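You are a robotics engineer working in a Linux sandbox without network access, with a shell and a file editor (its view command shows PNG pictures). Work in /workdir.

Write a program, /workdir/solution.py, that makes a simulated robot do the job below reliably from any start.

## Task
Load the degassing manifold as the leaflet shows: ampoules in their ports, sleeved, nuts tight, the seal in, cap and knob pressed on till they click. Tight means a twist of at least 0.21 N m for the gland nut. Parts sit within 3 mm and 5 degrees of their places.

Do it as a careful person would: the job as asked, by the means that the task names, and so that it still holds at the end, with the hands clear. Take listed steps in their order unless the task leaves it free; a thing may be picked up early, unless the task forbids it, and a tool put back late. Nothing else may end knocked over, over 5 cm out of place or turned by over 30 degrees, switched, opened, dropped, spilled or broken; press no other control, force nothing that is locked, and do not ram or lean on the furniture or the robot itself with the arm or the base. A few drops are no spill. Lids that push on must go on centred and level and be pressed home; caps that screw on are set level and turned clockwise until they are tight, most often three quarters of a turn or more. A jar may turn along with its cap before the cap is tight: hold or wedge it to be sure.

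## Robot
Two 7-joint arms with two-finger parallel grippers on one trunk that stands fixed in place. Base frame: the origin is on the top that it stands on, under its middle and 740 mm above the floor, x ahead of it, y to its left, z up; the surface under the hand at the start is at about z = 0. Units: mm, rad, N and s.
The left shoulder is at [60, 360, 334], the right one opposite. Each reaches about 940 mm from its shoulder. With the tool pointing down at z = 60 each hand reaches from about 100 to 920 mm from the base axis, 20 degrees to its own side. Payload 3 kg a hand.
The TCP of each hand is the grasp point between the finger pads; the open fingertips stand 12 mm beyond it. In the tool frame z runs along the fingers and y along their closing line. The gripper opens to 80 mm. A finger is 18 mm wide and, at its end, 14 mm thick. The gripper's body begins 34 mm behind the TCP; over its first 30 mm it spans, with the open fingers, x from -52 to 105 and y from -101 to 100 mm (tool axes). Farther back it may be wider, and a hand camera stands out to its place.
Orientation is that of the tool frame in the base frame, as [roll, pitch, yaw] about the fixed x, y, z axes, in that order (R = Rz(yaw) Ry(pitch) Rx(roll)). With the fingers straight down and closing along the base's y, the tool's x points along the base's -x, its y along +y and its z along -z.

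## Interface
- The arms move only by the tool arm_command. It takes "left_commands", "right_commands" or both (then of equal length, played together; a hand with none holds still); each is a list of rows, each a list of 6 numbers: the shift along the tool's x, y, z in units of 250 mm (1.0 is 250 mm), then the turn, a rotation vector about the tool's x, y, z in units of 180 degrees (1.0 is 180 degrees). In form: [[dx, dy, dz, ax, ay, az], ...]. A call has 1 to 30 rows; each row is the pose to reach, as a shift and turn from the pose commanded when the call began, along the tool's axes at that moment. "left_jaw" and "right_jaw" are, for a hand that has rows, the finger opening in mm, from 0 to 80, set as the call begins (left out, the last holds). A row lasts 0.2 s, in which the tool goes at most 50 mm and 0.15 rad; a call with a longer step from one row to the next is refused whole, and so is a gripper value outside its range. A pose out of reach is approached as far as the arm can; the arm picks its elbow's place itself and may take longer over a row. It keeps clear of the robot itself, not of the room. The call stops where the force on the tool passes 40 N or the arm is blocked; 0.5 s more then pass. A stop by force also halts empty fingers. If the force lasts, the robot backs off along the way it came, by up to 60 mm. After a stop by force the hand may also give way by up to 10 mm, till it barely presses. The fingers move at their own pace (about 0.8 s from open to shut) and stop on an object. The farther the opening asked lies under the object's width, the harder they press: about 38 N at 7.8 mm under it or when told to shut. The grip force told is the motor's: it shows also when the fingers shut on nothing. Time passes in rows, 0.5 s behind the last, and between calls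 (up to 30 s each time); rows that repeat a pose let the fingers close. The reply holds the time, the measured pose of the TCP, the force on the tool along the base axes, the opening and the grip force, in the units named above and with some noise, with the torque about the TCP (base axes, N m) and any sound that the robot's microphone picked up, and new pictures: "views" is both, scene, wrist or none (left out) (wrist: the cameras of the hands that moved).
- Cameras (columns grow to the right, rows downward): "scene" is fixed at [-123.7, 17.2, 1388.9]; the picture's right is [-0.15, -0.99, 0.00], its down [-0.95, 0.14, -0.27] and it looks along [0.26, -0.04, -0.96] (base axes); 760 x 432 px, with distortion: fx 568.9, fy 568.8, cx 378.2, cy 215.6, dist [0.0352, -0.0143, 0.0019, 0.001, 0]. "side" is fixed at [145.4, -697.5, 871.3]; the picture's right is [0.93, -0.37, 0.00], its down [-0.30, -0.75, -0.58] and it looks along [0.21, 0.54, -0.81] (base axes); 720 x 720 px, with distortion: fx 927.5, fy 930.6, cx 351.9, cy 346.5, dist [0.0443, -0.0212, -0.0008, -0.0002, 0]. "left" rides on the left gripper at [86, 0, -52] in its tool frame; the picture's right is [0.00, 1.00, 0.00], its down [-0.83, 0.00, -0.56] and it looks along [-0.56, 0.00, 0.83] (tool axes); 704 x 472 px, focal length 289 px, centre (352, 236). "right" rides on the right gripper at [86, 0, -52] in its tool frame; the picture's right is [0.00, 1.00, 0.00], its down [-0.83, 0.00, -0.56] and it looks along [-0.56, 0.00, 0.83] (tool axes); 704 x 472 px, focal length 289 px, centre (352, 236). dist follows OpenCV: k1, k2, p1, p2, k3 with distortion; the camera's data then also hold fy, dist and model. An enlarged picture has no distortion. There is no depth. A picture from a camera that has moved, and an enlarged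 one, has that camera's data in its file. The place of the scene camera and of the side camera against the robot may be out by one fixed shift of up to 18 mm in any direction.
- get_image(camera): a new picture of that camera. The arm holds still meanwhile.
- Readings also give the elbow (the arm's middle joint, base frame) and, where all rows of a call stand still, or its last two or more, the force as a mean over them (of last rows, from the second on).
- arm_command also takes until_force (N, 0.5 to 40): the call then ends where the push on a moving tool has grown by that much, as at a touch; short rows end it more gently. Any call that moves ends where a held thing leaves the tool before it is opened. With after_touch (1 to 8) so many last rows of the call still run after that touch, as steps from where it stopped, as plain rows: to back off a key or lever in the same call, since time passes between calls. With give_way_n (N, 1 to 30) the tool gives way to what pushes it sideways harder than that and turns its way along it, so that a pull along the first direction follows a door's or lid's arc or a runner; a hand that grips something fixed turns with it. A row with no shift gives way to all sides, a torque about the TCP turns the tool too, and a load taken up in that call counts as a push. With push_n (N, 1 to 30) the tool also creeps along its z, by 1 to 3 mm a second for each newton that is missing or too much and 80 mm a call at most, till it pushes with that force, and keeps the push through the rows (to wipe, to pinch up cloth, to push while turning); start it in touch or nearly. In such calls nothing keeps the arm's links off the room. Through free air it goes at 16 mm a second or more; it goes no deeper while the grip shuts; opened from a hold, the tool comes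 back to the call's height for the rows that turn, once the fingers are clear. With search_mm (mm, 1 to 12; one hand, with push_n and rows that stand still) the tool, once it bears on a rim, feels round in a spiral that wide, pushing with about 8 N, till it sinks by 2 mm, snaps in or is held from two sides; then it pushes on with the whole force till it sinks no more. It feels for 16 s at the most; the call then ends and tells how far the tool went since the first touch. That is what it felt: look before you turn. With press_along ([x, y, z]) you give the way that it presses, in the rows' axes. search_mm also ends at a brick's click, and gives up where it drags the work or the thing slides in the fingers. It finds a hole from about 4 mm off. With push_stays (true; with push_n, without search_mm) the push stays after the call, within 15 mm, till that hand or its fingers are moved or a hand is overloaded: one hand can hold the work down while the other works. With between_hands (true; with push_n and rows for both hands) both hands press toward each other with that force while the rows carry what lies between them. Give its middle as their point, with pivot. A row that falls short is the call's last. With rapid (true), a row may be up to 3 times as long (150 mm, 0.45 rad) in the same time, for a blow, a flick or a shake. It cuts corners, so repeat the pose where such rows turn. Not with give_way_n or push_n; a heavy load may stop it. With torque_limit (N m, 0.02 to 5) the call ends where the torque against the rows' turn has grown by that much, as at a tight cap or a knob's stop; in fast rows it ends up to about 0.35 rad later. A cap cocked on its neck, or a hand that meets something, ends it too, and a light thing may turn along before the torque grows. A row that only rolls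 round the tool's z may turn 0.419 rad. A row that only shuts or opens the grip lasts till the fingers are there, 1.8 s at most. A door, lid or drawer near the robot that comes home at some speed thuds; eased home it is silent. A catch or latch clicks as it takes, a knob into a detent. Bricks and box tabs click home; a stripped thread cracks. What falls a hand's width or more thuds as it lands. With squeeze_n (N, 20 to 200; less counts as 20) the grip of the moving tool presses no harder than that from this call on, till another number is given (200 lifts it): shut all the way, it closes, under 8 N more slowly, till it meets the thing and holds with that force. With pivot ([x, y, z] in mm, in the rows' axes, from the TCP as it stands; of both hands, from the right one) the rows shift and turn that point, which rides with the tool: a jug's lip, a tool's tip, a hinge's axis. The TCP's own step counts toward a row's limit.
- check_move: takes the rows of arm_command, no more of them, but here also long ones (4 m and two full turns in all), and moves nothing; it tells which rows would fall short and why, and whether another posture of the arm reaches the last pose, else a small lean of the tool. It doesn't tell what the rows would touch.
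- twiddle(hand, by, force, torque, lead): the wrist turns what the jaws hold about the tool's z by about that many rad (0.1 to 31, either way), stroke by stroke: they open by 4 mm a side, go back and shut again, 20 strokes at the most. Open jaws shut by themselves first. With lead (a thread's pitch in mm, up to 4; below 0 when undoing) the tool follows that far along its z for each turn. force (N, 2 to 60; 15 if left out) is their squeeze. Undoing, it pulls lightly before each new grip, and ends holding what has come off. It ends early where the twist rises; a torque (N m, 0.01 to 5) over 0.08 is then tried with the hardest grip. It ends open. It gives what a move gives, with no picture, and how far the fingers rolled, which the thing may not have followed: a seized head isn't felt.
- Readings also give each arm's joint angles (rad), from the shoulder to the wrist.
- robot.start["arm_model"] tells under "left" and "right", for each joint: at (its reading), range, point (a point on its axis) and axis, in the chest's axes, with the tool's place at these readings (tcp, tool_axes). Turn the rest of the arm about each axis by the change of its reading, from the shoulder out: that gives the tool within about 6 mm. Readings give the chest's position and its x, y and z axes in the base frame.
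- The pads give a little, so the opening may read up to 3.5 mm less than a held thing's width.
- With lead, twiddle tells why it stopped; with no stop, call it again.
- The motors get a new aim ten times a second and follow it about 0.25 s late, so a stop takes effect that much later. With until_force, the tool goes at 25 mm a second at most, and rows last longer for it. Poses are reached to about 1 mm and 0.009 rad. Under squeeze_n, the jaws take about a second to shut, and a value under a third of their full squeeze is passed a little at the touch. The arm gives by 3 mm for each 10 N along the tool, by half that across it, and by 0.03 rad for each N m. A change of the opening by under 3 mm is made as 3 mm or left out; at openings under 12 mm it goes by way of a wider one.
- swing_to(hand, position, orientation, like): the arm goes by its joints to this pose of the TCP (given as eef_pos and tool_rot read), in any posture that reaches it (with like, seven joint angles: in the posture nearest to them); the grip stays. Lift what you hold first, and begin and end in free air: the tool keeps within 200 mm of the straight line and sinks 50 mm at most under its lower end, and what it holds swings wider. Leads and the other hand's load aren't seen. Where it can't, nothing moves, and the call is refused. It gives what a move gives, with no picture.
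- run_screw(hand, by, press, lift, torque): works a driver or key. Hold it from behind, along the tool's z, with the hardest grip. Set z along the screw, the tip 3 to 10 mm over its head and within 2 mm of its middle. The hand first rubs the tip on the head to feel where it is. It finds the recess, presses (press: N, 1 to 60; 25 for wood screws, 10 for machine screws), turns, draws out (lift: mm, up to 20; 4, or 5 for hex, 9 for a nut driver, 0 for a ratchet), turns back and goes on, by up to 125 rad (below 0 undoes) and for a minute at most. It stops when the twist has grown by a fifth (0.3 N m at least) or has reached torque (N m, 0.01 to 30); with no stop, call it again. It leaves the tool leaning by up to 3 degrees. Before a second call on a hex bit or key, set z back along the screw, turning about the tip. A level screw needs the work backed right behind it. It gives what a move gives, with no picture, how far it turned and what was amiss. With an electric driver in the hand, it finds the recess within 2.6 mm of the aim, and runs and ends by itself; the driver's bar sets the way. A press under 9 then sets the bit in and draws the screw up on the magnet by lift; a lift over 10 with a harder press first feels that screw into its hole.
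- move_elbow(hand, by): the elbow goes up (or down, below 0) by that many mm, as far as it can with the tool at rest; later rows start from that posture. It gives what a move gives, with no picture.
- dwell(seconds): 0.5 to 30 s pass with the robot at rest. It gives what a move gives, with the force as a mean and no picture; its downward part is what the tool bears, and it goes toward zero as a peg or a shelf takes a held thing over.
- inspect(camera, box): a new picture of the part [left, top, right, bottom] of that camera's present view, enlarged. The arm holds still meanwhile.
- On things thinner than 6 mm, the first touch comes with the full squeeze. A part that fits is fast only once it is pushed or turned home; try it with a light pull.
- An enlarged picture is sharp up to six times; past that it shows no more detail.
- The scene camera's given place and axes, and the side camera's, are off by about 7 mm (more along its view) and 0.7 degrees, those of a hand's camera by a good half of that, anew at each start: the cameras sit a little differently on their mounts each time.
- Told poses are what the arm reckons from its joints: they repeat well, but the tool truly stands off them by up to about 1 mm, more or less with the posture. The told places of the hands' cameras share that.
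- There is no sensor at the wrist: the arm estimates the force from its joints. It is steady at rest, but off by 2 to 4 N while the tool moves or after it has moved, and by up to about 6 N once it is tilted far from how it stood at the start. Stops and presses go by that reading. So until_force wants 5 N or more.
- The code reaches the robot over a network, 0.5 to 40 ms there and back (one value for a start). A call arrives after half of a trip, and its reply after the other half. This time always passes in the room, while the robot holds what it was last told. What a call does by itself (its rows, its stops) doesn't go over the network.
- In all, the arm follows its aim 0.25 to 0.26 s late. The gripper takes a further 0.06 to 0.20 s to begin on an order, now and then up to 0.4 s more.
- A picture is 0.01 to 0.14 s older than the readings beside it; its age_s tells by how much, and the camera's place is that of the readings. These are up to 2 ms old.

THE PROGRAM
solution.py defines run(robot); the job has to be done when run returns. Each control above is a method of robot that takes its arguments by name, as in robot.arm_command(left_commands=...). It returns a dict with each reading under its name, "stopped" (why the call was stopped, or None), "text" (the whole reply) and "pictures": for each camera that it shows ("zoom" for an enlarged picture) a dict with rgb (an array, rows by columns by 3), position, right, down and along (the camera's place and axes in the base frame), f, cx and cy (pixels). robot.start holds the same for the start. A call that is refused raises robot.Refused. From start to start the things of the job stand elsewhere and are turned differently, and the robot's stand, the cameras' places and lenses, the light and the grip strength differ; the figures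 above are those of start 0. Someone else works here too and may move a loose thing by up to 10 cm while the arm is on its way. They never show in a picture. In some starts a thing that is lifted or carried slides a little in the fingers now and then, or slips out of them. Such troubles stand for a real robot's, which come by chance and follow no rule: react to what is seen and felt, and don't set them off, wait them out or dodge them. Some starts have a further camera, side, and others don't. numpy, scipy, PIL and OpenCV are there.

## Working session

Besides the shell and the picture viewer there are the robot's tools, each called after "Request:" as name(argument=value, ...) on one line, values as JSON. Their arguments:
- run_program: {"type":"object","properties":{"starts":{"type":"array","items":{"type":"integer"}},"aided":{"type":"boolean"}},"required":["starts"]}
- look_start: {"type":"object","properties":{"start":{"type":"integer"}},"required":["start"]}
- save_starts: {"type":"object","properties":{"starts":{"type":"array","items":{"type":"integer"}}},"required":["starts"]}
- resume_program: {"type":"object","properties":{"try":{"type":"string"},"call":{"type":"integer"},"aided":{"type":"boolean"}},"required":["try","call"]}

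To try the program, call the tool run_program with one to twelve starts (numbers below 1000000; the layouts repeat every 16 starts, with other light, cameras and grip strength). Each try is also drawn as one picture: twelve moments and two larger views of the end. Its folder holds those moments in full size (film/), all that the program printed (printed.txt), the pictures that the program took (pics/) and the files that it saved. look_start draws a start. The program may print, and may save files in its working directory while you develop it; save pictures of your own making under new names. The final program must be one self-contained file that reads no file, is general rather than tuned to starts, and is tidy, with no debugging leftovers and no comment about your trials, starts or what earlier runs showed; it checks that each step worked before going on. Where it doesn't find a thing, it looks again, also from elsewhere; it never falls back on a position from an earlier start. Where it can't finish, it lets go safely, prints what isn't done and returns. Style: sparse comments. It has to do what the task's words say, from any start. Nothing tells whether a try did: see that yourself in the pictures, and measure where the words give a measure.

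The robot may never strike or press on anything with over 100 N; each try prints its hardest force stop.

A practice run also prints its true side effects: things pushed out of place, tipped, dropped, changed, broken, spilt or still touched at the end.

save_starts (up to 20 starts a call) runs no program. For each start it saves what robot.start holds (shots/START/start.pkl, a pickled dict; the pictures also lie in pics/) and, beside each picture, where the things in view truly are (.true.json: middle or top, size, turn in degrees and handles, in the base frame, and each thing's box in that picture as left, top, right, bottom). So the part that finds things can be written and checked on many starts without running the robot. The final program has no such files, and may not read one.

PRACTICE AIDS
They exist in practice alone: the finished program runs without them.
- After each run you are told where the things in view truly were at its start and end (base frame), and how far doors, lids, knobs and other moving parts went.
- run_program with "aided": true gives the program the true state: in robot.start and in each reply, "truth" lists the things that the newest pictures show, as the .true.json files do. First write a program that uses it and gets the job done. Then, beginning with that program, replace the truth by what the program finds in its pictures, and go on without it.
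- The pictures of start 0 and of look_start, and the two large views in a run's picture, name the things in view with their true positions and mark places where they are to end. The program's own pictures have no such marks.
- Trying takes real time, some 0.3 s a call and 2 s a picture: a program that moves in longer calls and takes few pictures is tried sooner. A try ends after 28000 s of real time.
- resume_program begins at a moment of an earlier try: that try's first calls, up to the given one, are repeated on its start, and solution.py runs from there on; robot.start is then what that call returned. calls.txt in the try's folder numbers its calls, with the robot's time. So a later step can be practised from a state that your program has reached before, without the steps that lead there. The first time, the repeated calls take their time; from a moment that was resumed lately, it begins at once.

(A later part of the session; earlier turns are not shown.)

```bash
cd /workdir && wc -l src/*.py && cat src/a_head.py src/b_arm.py
```

```text
   85 src/a_head.py
  261 src/b_arm.py
  217 src/c_view.py
  132 src/c_wpart.py
  194 src/d_bench.py
  284 src/e_rig.py
  370 src/f_job.py
 1543 total
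"""Loads the degassing manifold as its leaflet shows, guided by the two hand cameras."""
from collections import namedtuple
from dataclasses import dataclass, replace

import cv2
import numpy as np
from scipy.sparse.csgraph import dijkstra
from scipy.spatial.transform import Rotation

# Sizes in mm. grip: TCP over the part's foot; entry and seat: its foot as it meets its place and when home.
Kind = namedtuple("Kind", "colour radius height grip squeeze entry seat push")
KINDS = {
    "ampoule": Kind(None, 6, 64, 45, 20, 54, 38, 7),
    "sleeve": Kind("white", 10, 12, 16, 20, 102, 54, 7),
    "nut": Kind("brass", 15, 23, 20, 30, 102, 51.5, 7),
    "seal": Kind("brown", 14, 12, 16.5, 25, 58, 54, 12),
    "cap": Kind("blue", 18, 20, 16, 60, 66, 49, 22),
    "knob": Kind("orange", 15, 18, 16, 60, 66, 54, 24),
}
# What shows of each kind, as radius and height from its foot up. Of an ampoule, that is its band.
PROFILES = {
    "ampoule": [(6.1, 36.9), (6.1, 58.2)],
    "sleeve": [(6.5, 0), (10, 0), (10, 12), (6.5, 12)],
    "nut": [(10.8, 0), (15, 0), (15.5, 23), (6.6, 23)],
    "seal": [(14, 5.3), (14, 7.3), (13.3, 8.3), (7.5, 8.3), (7.5, 12.3), (4.9, 12.3)],
    "cap": [(15.5, 0), (18, 0), (18, 19), (17, 20), (0, 20)],
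    "knob": [(4.5, 0.7), (15, 0.7), (15, 16.6), (13, 18.6), (0, 18.6)],
    "port": [(10.25, 38), (10.25, 54), (7, 54)],
    "gauge": [(15, 55), (15, 58), (8.7, 58)],
    "vent": [(12, 38), (12, 52), (4, 52), (4, 66), (0, 66)],
}
# Places along the manifold, from its middle.
PORTS = (93, 31, -31, -93)
GAUGE, VENT = 155, -155
FITTINGS = {**dict.fromkeys(PORTS, "port"), GAUGE: "gauge", VENT: "vent"}
LEAFLET_COLOURS = ("green", "red", "yellow", "blue")
STEPS = ([("ampoule", colour, along) for colour, along in zip(LEAFLET_COLOURS, PORTS)]
         + [(name, KINDS[name].colour, along) for name in ("sleeve", "nut") for along in PORTS]
         + [("seal", "brown", GAUGE), ("cap", "blue", GAUGE), ("knob", "orange", VENT)])
ONE_WAY_UP = ("nut", "cap", "knob")
NUT_HOME = 47.5
UP, CLOSING = np.array([0.0, 0.0, 1.0]), np.array([0.0, 1.0, 0.0])
CAMERA_PLACE = np.array([86.4, 0, -51.5])
CAMERA_AXES = np.array([[0, 1, 0], [-0.8274, 0, -0.5616], [-0.5616, 0, 0.8274]])


class Mishap(Exception):
    """A step did not work and may be tried again."""


def unit(v):
    return v / np.linalg.norm(v, axis=-1, keepdims=True)


def level(v):
    return unit(v * [1, 1, 0])


def wrap(angle):
    return (angle + np.pi) % (2 * np.pi) - np.pi


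def spin(rotvec):
    return Rotation.from_rotvec(rotvec).as_matrix()


def tool_axes(yaw, lean=0.0):
    """Fingers down; at yaw 0 the camera is on the robot's side, and a positive lean raises it."""
    return spin(np.multiply.outer(yaw, UP)) @ np.diag([-1.0, 1, -1]) @ spin([0, lean, 0])


def grid(*axes):
    return np.stack(np.meshgrid(*axes, indexing="ij"), -1).reshape(-1, len(axes)).astype(float)


def placed(points, pose):
    """Points of a thing that stands at pose (x, y, yaw), in the base frame."""
    return np.asarray(points, float) @ spin(pose[2] * UP).T + [pose[0], pose[1], 0]


def ring(radius, z, y=0.0, count=36):
    angle = np.arange(count) * 2 * np.pi / count
    return np.c_[radius * np.cos(angle), y + radius * np.sin(angle), np.full(count, z)]


# Upright solid: a rectangle widened by radius; slope leans its front face back.
Prism = namedtuple("Prism", "x y top radius half_x half_y yaw slope", defaults=(0, 0, 0, 0))
# How an arm stands at the start of a straight move.
Plan = namedtuple("Plan", "cost arm q position axes opening", defaults=(None,))
# Room that the hand keeps from things and over the bench.
TRAVEL, WORK = (12, 34), (2, 1)


def gap(prisms, points, radii=0.0):
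    """Least distance of each set of points (or balls) from the prisms, counted up to 40 mm."""
    radii = np.broadcast_to(radii, points.shape[:-1])
    least = np.full(points.shape[:-1], 40.0)
    for b in prisms:
        dx, dy, z = points[..., 0] - b.x, points[..., 1] - b.y, points[..., 2]
        reach = radii + b.radius + np.hypot(b.half_x, b.half_y) + 40
        near = (z - radii < b.top + 40) & (abs(dx) < reach) & (abs(dy) < reach)
        dx, dy, z = dx[near], dy[near], z[near]
        u, v = dx * np.cos(b.yaw) + dy * np.sin(b.yaw), dy * np.cos(b.yaw) - dx * np.sin(b.yaw)
        u = np.maximum(u - b.half_x, (b.slope * z - u - b.half_x) / np.hypot(1, b.slope))
        v = abs(v) - b.half_y
        side = np.hypot(np.maximum(u, 0), np.maximum(v, 0)) + np.minimum(np.maximum(u, v), 0) - b.radius
        distance = np.hypot(np.maximum(side, 0), np.maximum(z - b.top, 0))
        inside = np.minimum(np.maximum(side, z - b.top), 0)
        least[near] = np.minimum(least[near], distance + inside - radii[near])
    return least.min(-1)


def hand_points(opening):
    """Points on the gripper's outside, in the tool frame."""
    half = opening / 2
    return np.vstack([
        grid([-20, -7, 7, 20], np.linspace(-102, 102, 18), [-34]),
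        grid([-26, 26], np.linspace(-102, 102, 9), [-62, -105]),
        grid([-52, -30], [-16, 0, 16], [-42, -76]),
        grid([-11, 0, 11], [-13, 0, 13], [-11, 11]) @ spin([0, -0.6, 0]).T + [93, 0, -65],
        [[45, 0, -82], [65, 0, -74]],
        grid([-9, 0, 9], [-half - 14, -half, half, half + 14], [12, 2, -8]),
        grid([-11, 11], [-half - 26, half + 26], [-24]),
    ])


def balls(a, b, radius, count):
    return np.c_[np.linspace(a, b, count), np.full(count, radius)]


class Arm:
    """One arm's kinematics and shape, and what it was last told."""

    def __init__(self, start, side):
        model, chest = start["arm_model"][side], np.array(start["chest position"])
        self.side, self.sign = side, 1 if side == "left" else -1
        self.zero = np.array(model["at"])
        self.low, self.high = np.array(model["range"]).T
        self.points, self.axes = model["point"] + chest, unit(np.array(model["axis"]))
        self.tcp = model["tcp"] + chest
        self.tool = Rotation.from_matrix(np.transpose(model["tool_axes"])).as_matrix()
        self.shoulder, _, upper, elbow, wrist, _, flange = self.points
        s, a, z = self.shoulder, self.axes, self.tool[:, 2]
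        fore, plate = a[4] * np.sign(a[4] @ (wrist - elbow)), -self.sign * a[5]
        hand = np.vstack([balls([0, -70, -70], [0, 70, -70], 42, 5), [[93, 0, -65, 20], [0, 0, -10, 30]]])
        hand[:, :3] = hand[:, :3] @ self.tool.T + self.tcp
        links = [
            (0, balls(s - 72 * a[1], s + 72 * a[1], 60, 5)),
            (2, balls(s, upper - 60 * unit(upper - s), 60, 6)),
            (3, balls(elbow - 56 * a[3], elbow + 56 * a[3], 58, 3)),
            (4, balls(wrist - 310 * fore, wrist - 170 * fore, 58, 4)),
            (4, balls(wrist - 150 * fore + 45 * plate, wrist + 78 * plate, 52, 4)),
            (5, balls(wrist, flange - 107 * z, 50, 3)),
            (5, balls(flange - 145 * z, flange - 30 * z, 46, 4)),
            (6, hand),
        ]
        self.link = np.concatenate([[k] * len(b) for k, b in links])
        self.centres, self.radii = np.hsplit(np.vstack([b for _, b in links]), [3])
        self.radii = self.radii[:, 0]
        self.read(start)
        self.aim = self.pose
        self.mount, self.cast = np.zeros(6), np.ones(3)
        self.held = None
        position, axes = np.array([[370.0, 330 * self.sign, 550]]), tool_axes(np.zeros(1))
        q = self.solve(position, axes, self.seeds(position, axes, False)[1][:1], 30)[0]
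        self.parking = Plan(0, self, q[0], position[0], axes[0])

    def read(self, reply):
        value = lambda name: np.array(reply[f"{self.side}_{name}"], float)
        self.q, self.width = value("joint angles"), float(value("gripper_width"))
        self.pose = value("eef_pos"), Rotation.from_euler("xyz", value("tool_rot")).as_matrix()
        self.force = value("ft_force")

    def frames(self, q):
        turn, shift, turns, shifts = np.eye(3), np.zeros(3), [], []
        for axis, point, angle in zip(self.axes, self.points, (q - self.zero).T):
            k, angle = np.cross(np.eye(3), axis), angle[:, None, None]
            joint = np.eye(3) + np.sin(angle) * k + (1 - np.cos(angle)) * (k @ k)
            shift = shift + (turn @ (point - joint @ point)[..., None])[..., 0]
            turn = turn @ joint
            turns.append(turn)
            shifts.append(shift)
        return np.stack(turns, 1), np.stack(shifts, 1)

    def forward(self, q):
        turns, shifts = self.frames(q)
        return turns[:, 6] @ self.tcp + shifts[:, 6], turns[:, 6] @ self.tool

    def shape(self, q):
        turns, shifts = self.frames(q)
        return (turns[:, self.link] @ self.centres[..., None])[..., 0] + shifts[:, self.link]

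    def solve(self, position, axes, q, rounds):
        """Postures for the given tool poses, from the postures q, and which of them were found."""
        middle = (self.low + self.high) / 2
        for _ in range(rounds):
            turns, shifts = self.frames(q)
            tcp = turns[:, 6] @ self.tcp + shifts[:, 6]
            twist = Rotation.from_matrix(axes @ (turns[:, 6] @ self.tool).transpose(0, 2, 1)).as_rotvec()
            error = np.c_[(position - tcp) / 300, twist]
            about = (turns @ self.axes[..., None])[..., 0]
            pivots = (turns @ self.points[..., None])[..., 0] + shifts
            jacobian = np.concatenate([np.cross(about, tcp[:, None] - pivots) / 300, about], 2)
            normal = jacobian.transpose(0, 2, 1) @ jacobian + 3e-4 * np.eye(6)
            step = (jacobian @ np.linalg.solve(normal, error[..., None]))[..., 0]
            q = middle + wrap(q + step / np.maximum(1, abs(step).max(1, keepdims=True) / 0.4) - middle)
            q[:, 3] = np.maximum(q[:, 3], 0.52)
        return q, abs(error).max(1) < 2e-3

    def seeds(self, position, axes, unusual):
        """Starting postures for each tool pose: the plain one, or many with the elbow and wrist turned."""
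        if unusual:
            q = np.random.default_rng(0).uniform([-1.7, -0.3, 0, 1.5, -3, -0.5, 0], [1.7, 1.3, 1, 2.9, 3, 2, 0], (40, 7))
            q[:, 2] = -q[:, 0] * (0.5 + q[:, 2] / 2)
        else:
            q = np.array([[-0.7 * turn, 0.3, turn, 2, 0, 0.8, 0] for turn in (0, -0.5, 0.5)])
        index = np.repeat(np.arange(len(axes)), len(q))
        q = np.tile(q, (len(axes), 1))
        out = position[index] - self.shoulder
        q[:, 0] += self.axes[0, 2] * np.arctan2(out[:, 1], out[:, 0])
        rest = self.forward(q)[1].transpose(0, 2, 1) @ axes[index]
        roll = np.arctan2(rest[:, 1, 0] - rest[:, 0, 1], rest[:, 0, 0] + rest[:, 1, 1])
        q[:, 6] = roll * np.sign(self.axes[6] @ self.tool[:, 2])
        return index, q

    def freedom(self, q):
        return np.minimum(q - self.low, self.high - q).min(-1)


class Planner:
    """Chooses postures and ways that keep the arms off the bench's things and each other."""

    def __init__(self, arms):
        self.arms = arms
        self.trunk = [Prism(0, 0, 60, 52), Prism(-15, 0, 130, 50), Prism(-40, 0, 2000, 45)]
        self.trunk_corners = [np.vstack([ring(45, 0), ring(45, 330)])]
        for arm in arms:
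            x, y, _ = arm.shoulder
            self.trunk += [Prism(x, y, 125, 107), Prism(x, y, 280, 86)]
            self.trunk_corners += [grid([-100, 68], [y - 98, y + 98], [0, 30]), np.vstack([ring(70, 0, y), ring(70, 330, y)]) + [x, 0, 0]]

    def hand_room(self, position, axes, points, things, margins):
        points = points @ axes.transpose(0, 2, 1) + position[:, None]
        return np.minimum.reduce([gap(things, points) - margins[0], gap(self.trunk, points) + 1, points[..., 2].min(1) - margins[1]])

    def arm_room(self, arm, q, things, other_parked=False):
        def apart(a, mine, b, theirs):
            distance = np.linalg.norm(a[:, :, None] - b[:, None], axis=-1) - mine[:, None] - theirs
            return distance.min((1, 2))

        other = next(a for a in self.arms if a is not arm)
        beside = other.shape((other.parking.q if other_parked else other.q)[None])
        centres, link, radii = arm.shape(q), arm.link, arm.radii
        outer, hand, inner = (link >= 3) & (link < 6), link == 6, link < 3
        return np.minimum.reduce([
            gap(things, centres[:, outer], radii[outer]) - 12,
            gap(self.trunk, centres[:, outer], radii[outer]),
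            (centres[:, outer, 2] - radii[outer]).min(1) - 15,
            apart(centres[:, link > 0], radii[link > 0], beside, other.radii) - 22,
            apart(centres[:, link > 4], radii[link > 4], centres[:, inner], radii[inner]) - 15,
            apart(centres[:, hand], radii[hand], centres[:, link == 4][:, :5], radii[link == 4][:5]) - 5,
        ])

    def options(self, arm, path, axes, opening, things, spared=(), unusual=False):
        """Plans, best first, for a straight path (positions by orientation) that starts in free air.

        Along the path the hand may come close to the things, and the spared ones don't count."""
        others, points = [b for b in things if b not in spared], hand_points(opening)
        room = self.hand_room(path[0], axes, points, things, TRAVEL)
        for position in path[1:]:
            room = np.minimum(room, self.hand_room(position, axes, points, others, WORK))
        path, axes, room = path[:, room > 0], axes[room > 0], room[room > 0]
        if not len(axes):
            return []
        index, q = arm.seeds(path[0], axes, unusual)
        first, cost = q, 0.15 * np.maximum(0, 10 - room[index])
        for step, position in enumerate(path):
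            q, found = arm.solve(position[index], axes[index], q, 8 if step else 30)
            first = first if step else q
            keep = found & (arm.freedom(q) > 0.07)
            if not keep.any():
                return []
            index, q, first, cost = index[keep], q[keep], first[keep], cost[keep]
            slack = self.arm_room(arm, q, things, other_parked=True)
            strain = 6 * np.maximum(0, 0.45 - arm.freedom(q)) + 3 * np.maximum(0, 0.9 - q[:, 3])
            cost = cost + (strain + 0.06 * np.maximum(0, 20 - slack)) / len(path) + np.where(slack > 0, 0, np.inf)
        cost += 0.3 * abs(first - arm.q).max(1) + 0.4 * abs(first[:, [2, 4]]).sum(1) + 0.1 * abs(first[:, 6] + 0.8)
        return [Plan(cost[i], arm, first[i], path[0, index[i]], axes[index[i]], opening)
                for i in np.argsort(cost) if np.isfinite(cost[i])]

    def room(self, arm, q, points, things, margins):
        return np.minimum(self.hand_room(*arm.forward(q), points, things, margins), self.arm_room(arm, q, things))

    def stops(self, arm, goal):
        """Postures that a way from the present one to goal may lead through."""
        between = np.linspace(arm.q, goal, 5)
        position, axes = arm.forward(between)
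        position[1:4] = np.linspace(position[0], position[4], 5)[1:4]
        inward = level(arm.shoulder - position)
        stops = [arm.solve(position + lift * UP + pull * inward, axes, between, 15)[0]
                 for lift in (0, 50, 130, 260) for pull in (-120, 0, 120)]
        hubs = grid([arm.q[0], goal[0], -0.3], [-0.5, 0], [0], [2.3], [0], [1.2], [arm.q[6], goal[6]])
        scatter = np.repeat(between, 8, 0) + np.random.default_rng(0).normal(0, 0.35, (40, 7))
        stops = np.vstack(stops + [hubs, scatter])
        return stops[arm.freedom(stops) > 0.08]

    def way(self, arm, goal, points, things, refused):
        """The postures to swing through, ending with goal."""
        def clear(a, b):
            if any(abs(np.r_[a, b] - pair).max() < 0.1 for pair in refused):
                return False
            q = np.linspace(a, b, int(abs(b - a).max() / 0.03) + 3)
            tcp = arm.forward(q)[0]
            if np.linalg.norm(tcp - np.linspace(tcp[0], tcp[-1], len(q)), axis=1).max() > 170:
                return False
            if tcp[:, 2].min() < min(tcp[0, 2], tcp[-1, 2]) - 40:
                return False
            room = self.room(arm, q, points, things, TRAVEL)
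            tight_ends = [min(room[i], 0) - 1 + 30 * abs(q - q[i]).max(1) for i in (0, -1)]
            return (room >= np.minimum(0, np.minimum(*tight_ends))).all()

        if clear(arm.q, goal):
            return [goal]
        stops = self.stops(arm, goal)
        nodes = np.vstack([arm.q, goal, stops[self.room(arm, stops, points, things, TRAVEL) > 5]])
        change = abs(nodes[:, None] - nodes)
        tilt = 1 + arm.forward(nodes)[1][:, 2, 2]
        time = 1 + change.max(2) + 0.3 * change.sum(2) + 4 * tilt
        checked = set()
        for _ in range(400):
            before = dijkstra(time, indices=0, return_predecessors=True)[1]
            if before[1] < 0:
                break
            route = [1]
            while route[0]:
                route.insert(0, before[route[0]])
            for leg in zip(route, route[1:]):
                if leg not in checked and not clear(*nodes[list(leg)]):
                    time[leg] = 0
                    break
                checked.add(leg)
            else:
                return list(nodes[route[1:]])
        raise Mishap("there is no clear way for the arm")
```

```bash
cd /workdir && cat src/e_rig.py
```

```text
class Rig:
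    """The robot's moves and pictures, among the things known to stand on the bench."""

    YAWS = np.arange(24) * np.pi / 12

    def __init__(self, robot):
        self.robot = robot
        self.arms = [Arm(robot.start, side) for side in ("left", "right")]
        self.planner = Planner(self.arms)
        self.bench = Bench()
        self.working = None
        self.shunned = []
        self.lost_at = np.zeros(3)
        self.clicked = self.fallen = False

    def persist(self, action, *arguments, tries=5):
        for attempt in range(tries):
            try:
                self.rise()
                return action(*arguments, attempt)
            except (Mishap, self.robot.Refused) as problem:
                trouble = problem
                self.note("MISHAP", action.__name__, attempt, problem)
        raise Mishap(trouble)

    def call(self, name, **arguments):
        reply = getattr(self.robot, name)(**arguments)
        for arm in self.arms:
            arm.read(reply)
        self.clicked |= "snap" in reply["text"]
        return reply

    def look(self, arm, points=None):
        """A picture from the hand, enlarged on the given points."""
        if points is None:
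            return View(self.robot.get_image(camera=arm.side)["pictures"][arm.side], arm)
        sample = self.robot.start["pictures"][arm.side]
        size = np.array(np.shape(sample["rgb"])[1::-1])
        tcp, axes = arm.pose
        local = ((points - tcp) @ axes - CAMERA_PLACE - arm.mount[:3]) @ CAMERA_AXES.T
        pixels = np.clip(sample["f"] * local[:, :2] / np.maximum(local[:, 2:], 1) + size / 2, 0, size)
        low, high = pixels.min(0), pixels.max(0)
        half = size / 2 * np.clip(((high - low) / size).max(), 0.2, 1)
        middle = np.clip((low + high) / 2, half, size - half)
        box = [int(round(v)) for v in (*(middle - half), *(middle + half))]
        return View(self.robot.inspect(camera=arm.side, box=box)["pictures"]["zoom"], arm)

    def play(self, arm, rows, end, **options):
        """Runs rows that lead to the pose end, and tells whether the touch that was asked for stopped them."""
        reply = self.call("arm_command", **{f"{arm.side}_commands": np.array(rows).tolist()}, **options)
        short = "out of reach" in reply["text"]
        guided = any(name in options for name in ("until_force", "torque_limit", "push_n"))
        arm.aim = arm.pose if reply["stopped"] or short or "push_n" in options else end
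        self.check_grip(arm, reply)
        if short or (reply["stopped"] and not guided):
            self.shunned.append(arm.q)
            raise Mishap(f"the {arm.side} arm was held up")
        return bool(reply["stopped"])

    def slide(self, arm, position, axes=None, step=30, rest=0, **options):
        start, start_axes = arm.aim
        axes = start_axes if axes is None else axes
        shift, turn = (position - start) @ start_axes, Rotation.from_matrix(start_axes.T @ axes).as_rotvec()
        count = int(np.clip(np.ceil(max(np.linalg.norm(shift) / step, np.linalg.norm(turn) / 0.12)), 1, 30 - rest))
        share = np.minimum(np.arange(1, count + rest + 1) / count, 1)
        return self.play(arm, np.outer(share, np.r_[shift / 250, turn / np.pi]), (position, axes), **options)

    def to_height(self, arm, z, **options):
        return self.slide(arm, np.r_[arm.aim[0][:2], z], **options)

    def roll(self, arm, angle, step=0.41, rest=0, **options):
        """Turns the tool about its own axis; with the fingers down, a positive angle is clockwise."""
        count = max(1, int(np.ceil(abs(angle) / step)))
        share = np.minimum(np.arange(1, count + rest + 1) / count, 1)
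        end = arm.aim[0], arm.aim[1] @ spin(angle * UP)
        return self.play(arm, np.outer(share, [0, 0, 0, 0, 0, angle / np.pi]), end, **options)

    def settle(self, arm, **options):
        self.play(arm, np.zeros((1, 6)), arm.aim, **options)

    def jaws(self, arm, opening, **options):
        arm.held = None
        self.settle(arm, **{f"{arm.side}_jaw": float(opening)}, **options)

    def grip(self, arm, width, squeeze):
        """Shuts the fingers and tells whether they hold something that wide."""
        self.jaws(arm, 0, squeeze_n=squeeze)
        for _ in range(3):
            before = arm.width
            self.settle(arm)
            if abs(arm.width - before) < 0.8:
                break
        return -3.5 < arm.width - width < 2

    def check_grip(self, arm, reply):
        if arm.held and "left the tool" in reply["text"]:
            self.call("dwell", seconds=1)
        if arm.held and arm.width < arm.held.width(CLOSING) - 5:
            arm.held, self.lost_at, self.fallen = None, arm.pose[0], True
            raise Mishap("the part slipped out of the fingers")

    def outline(self, arm):
        """Points on the hand and on what it holds, with room for that to slide."""
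        points = hand_points(arm.width)
        return np.vstack([points, arm.held.hull(), arm.held.hull() + 14 * UP]) if arm.held else points

    def plans(self, arm, corners, axes, opening, spared=(), unusual=False):
        """Plans for straight moves from corner to corner, each given once or for each orientation."""
        corners = [np.broadcast_to(corner, (len(axes), 3)) for corner in corners]
        legs = [np.linspace(a, b, 2 + int(np.linalg.norm(b - a, axis=1).max() / 30))[1:] for a, b in zip(corners, corners[1:])]
        plans = self.planner.options(arm, np.vstack([corners[:1]] + legs), axes, opening, self.bench.things(), spared, unusual)
        return [p for p in plans if all(abs(p.q - q).max() > 0.5 for q in self.shunned)]

    def easiest(self, plans):
        return min(plans, key=lambda plan: plan.cost + (plan.arm is not self.working))

    def travel(self, plan):
        arm, refused = plan.arm, []
        if self.working not in (None, arm):
            self.park()
        self.working = arm
        for _ in range(16):
            try:
                way = self.planner.way(arm, plan.q, self.outline(arm), self.bench.things(), refused)
            except Mishap:
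                break
            for q in way:
                if not self.swing(arm, q):
                    leg = np.r_[arm.q, q]
                    shares = (0.6, 0.35, 0.8) if abs(q - arm.q).max() > 0.3 else ()
                    if not any(self.swing(arm, arm.q + share * (q - arm.q)) for share in shares):
                        refused.append(leg)
                    break
            else:
                return
        self.shunned.append(plan.q)
        raise Mishap(f"the {arm.side} arm cannot get there")

    def swing(self, arm, q):
        """Goes to a posture, and tells whether the robot took the order."""
        position, axes = (v[0] for v in arm.forward(q[None]))
        try:
            reply = self.call("swing_to", hand=arm.side, position=position.tolist(), like=q.tolist(),
                              orientation=Rotation.from_matrix(axes).as_euler("xyz").tolist())
        except self.robot.Refused:
            return False
        arm.aim = arm.pose if reply["stopped"] else (position, axes)
        self.check_grip(arm, reply)
        if reply["stopped"]:
            raise Mishap(f"the {arm.side} arm was held up")
        return True

    def rise(self):
        """Takes the working hand straight up until it is free to travel."""
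        arm = self.working
        if arm and self.bench.manifold is not None:
            position, axes = arm.aim
            heights = position + grid([0], [0], np.arange(0, 101, 10))
            room = self.planner.hand_room(heights, axes[None], self.outline(arm), self.bench.things(), TRAVEL)
            if room[0] < -3:
                self.slide(arm, heights[np.minimum(room, 0).argmax()], step=12)

    def park(self):
        if self.working:
            self.travel(self.working.parking)
            self.working = None

    def roll_range(self, arm, opening, spared=()):
        """How far the tool can turn back and on about its axis where it stands."""
        position, axes = arm.aim
        things = self.bench.things()
        others = [b for b in things if b not in spared]
        limits = []
        for step in (-0.1, 0.1):
            turned = axes @ spin(np.outer(np.arange(1, 56) * step, UP))
            q = arm.q + np.outer(np.arange(1, 56) * step * np.sign(arm.axes[6] @ arm.tool[:, 2]), np.eye(7)[6])
            room = self.planner.hand_room(position[None], turned, hand_points(opening), others, (1, 1))
            free = (room > 0) & (self.planner.arm_room(arm, q, things) > -3)
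            free &= np.minimum(q[:, 6] - arm.low[6], arm.high[6] - q[:, 6]) > 0.5
            free[:np.argmax(free[:8])] = True
            limits.append(step * np.argmin(np.r_[free, False]))
        return limits


class Lookout(Rig):
    """Finds the things on the bench."""

    def hover(self, arms, positions, axes):
        """Takes a hand to whichever of the poses is easiest, and gives its arm."""
        plans = [plan for arm in arms for plan in self.plans(arm, [positions], axes, arm.width)[:1]]
        if not plans:
            raise Mishap("there is no place to look from")
        self.travel(self.easiest(plans))
        self.settle(self.working)
        return self.working

    def survey(self):
        for arm in self.arms:
            self.to_height(arm, 410, step=45)
        wide, close, manifolds = self.persist(self.overlook), [], []
        for arm in self.arms[::-1]:
            self.persist(self.calibrate, arm)
            manifolds.append(self.bench.manifold)
            close += self.persist(self.scan, arm)
        for view in wide:
            view.correct(view.arm.mount)
        self.bench.manifold = np.mean(manifolds, 0)
        self.bench.refine_fixtures(wide)
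        for view in close:
            self.notice(view)
        self.lost_at = self.bench.place(0)

    def overlook(self, attempt):
        views = []
        for arm in self.arms:
            position = [330 + 50 * attempt, arm.sign * (200 + 80 * (attempt % 2)), 420 + 15 * attempt]
            self.hover([arm], position, tool_axes(np.zeros(1), 0.4))
            picture = self.robot.get_image(camera=arm.side)["pictures"][arm.side]
            arm.cast = colour_cast(picture)
            views.append(View(picture, arm))
        if not self.bench.find_fixtures(views):
            raise Mishap("the manifold, its rack and its leaflet are not all in sight")
        return views

    def calibrate(self, arm, attempt):
        spots = placed(grid([0, 30], np.linspace(-60, 60, 5) * (1 + attempt % 3), [150]), self.bench.manifold)
        self.hover([arm], np.repeat(spots, 8, 0), tool_axes(np.tile(self.YAWS[::3], 10)))
        self.shunned = [arm.q]
        back, on = self.roll_range(arm, arm.width)
        views = []
        for angle in (back, (on - back) / 2, (on - back) / 2):
            self.roll(arm, angle, rest=2)
            views.append(self.look(arm))
        arm.mount = self.bench.fit_mount(views)
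        self.shunned = []

    def scan(self, arm, attempt):
        """Pictures of one side of the bench."""
        x, y, _ = self.bench.manifold
        spots = grid(x + np.array([-20, 20, 60]), y + arm.sign * np.array([100, 170]), [340 + 20 * attempt])
        self.hover([arm], spots, tool_axes(np.zeros(6), 0.35))
        return [self.look(arm, grid(xs, y + arm.sign * np.array([-40, 470]), [0])) for xs in ((20, x + 30), (x - 30, x + 280))]

    def notice(self, view, thorough=False):
        if view.arm.held:
            view.hide([view.arm.held.moved(drop * UP).moved(*view.tool).hull() for drop in (0, 7, 14)])
        self.bench.find_parts(view, self.planner.trunk_corners, thorough)

    def gaze(self, spot, height):
        """A picture from over the spot, or from as near to that as a hand can go; None if none can."""
        axes = np.tile(tool_axes(self.YAWS[::2] + np.random.uniform(0, 0.5), 0.4), (6, 1, 1))
        for offset in (20, 70, 130):
            eyes = np.repeat(spot * [1, 1, 0] + ring(offset, height, count=6), 12, 0)
            try:
                return self.look(self.hover(self.arms, eyes - axes @ CAMERA_PLACE, axes))
            except Mishap:
                self.rise()

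    def search(self):
        """Looks over the bench, from where a part was last known outward, until none is missing."""
        spots = self.bench.place(0) + grid([-160, 10, 180], np.arange(-400, 401, 200), [0])
        spots = np.vstack([self.lost_at + ring(70, 0, count=3), spots])
        spots = [self.lost_at, *sorted(spots, key=lambda spot: np.linalg.norm((spot - self.lost_at)[:2]))]
        for height, thorough in ((280, self.fallen), (215, True)):
            for spot in spots:
                if not self.bench.missing():
                    self.fallen = False
                    return
                view = self.gaze(spot, height)
                if view:
                    self.notice(view, thorough)
                    self.confirm_fallen()
        raise Mishap("it cannot find the " + " or the ".join(name for name, _ in self.bench.missing()))

    def confirm_fallen(self):
        """Takes a closer look at each part that seems to have fallen over."""
        for part in [p for p in self.bench.loose if not p.upright]:
            view = self.gaze(part.middle, 190)
            if part in self.bench.loose:
                self.bench.loose.remove(part)
                if view:
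                    self.bench.recognise(view, self.bench.guesses(part.focus, [(part.kind, part.colour)]), 8)
```

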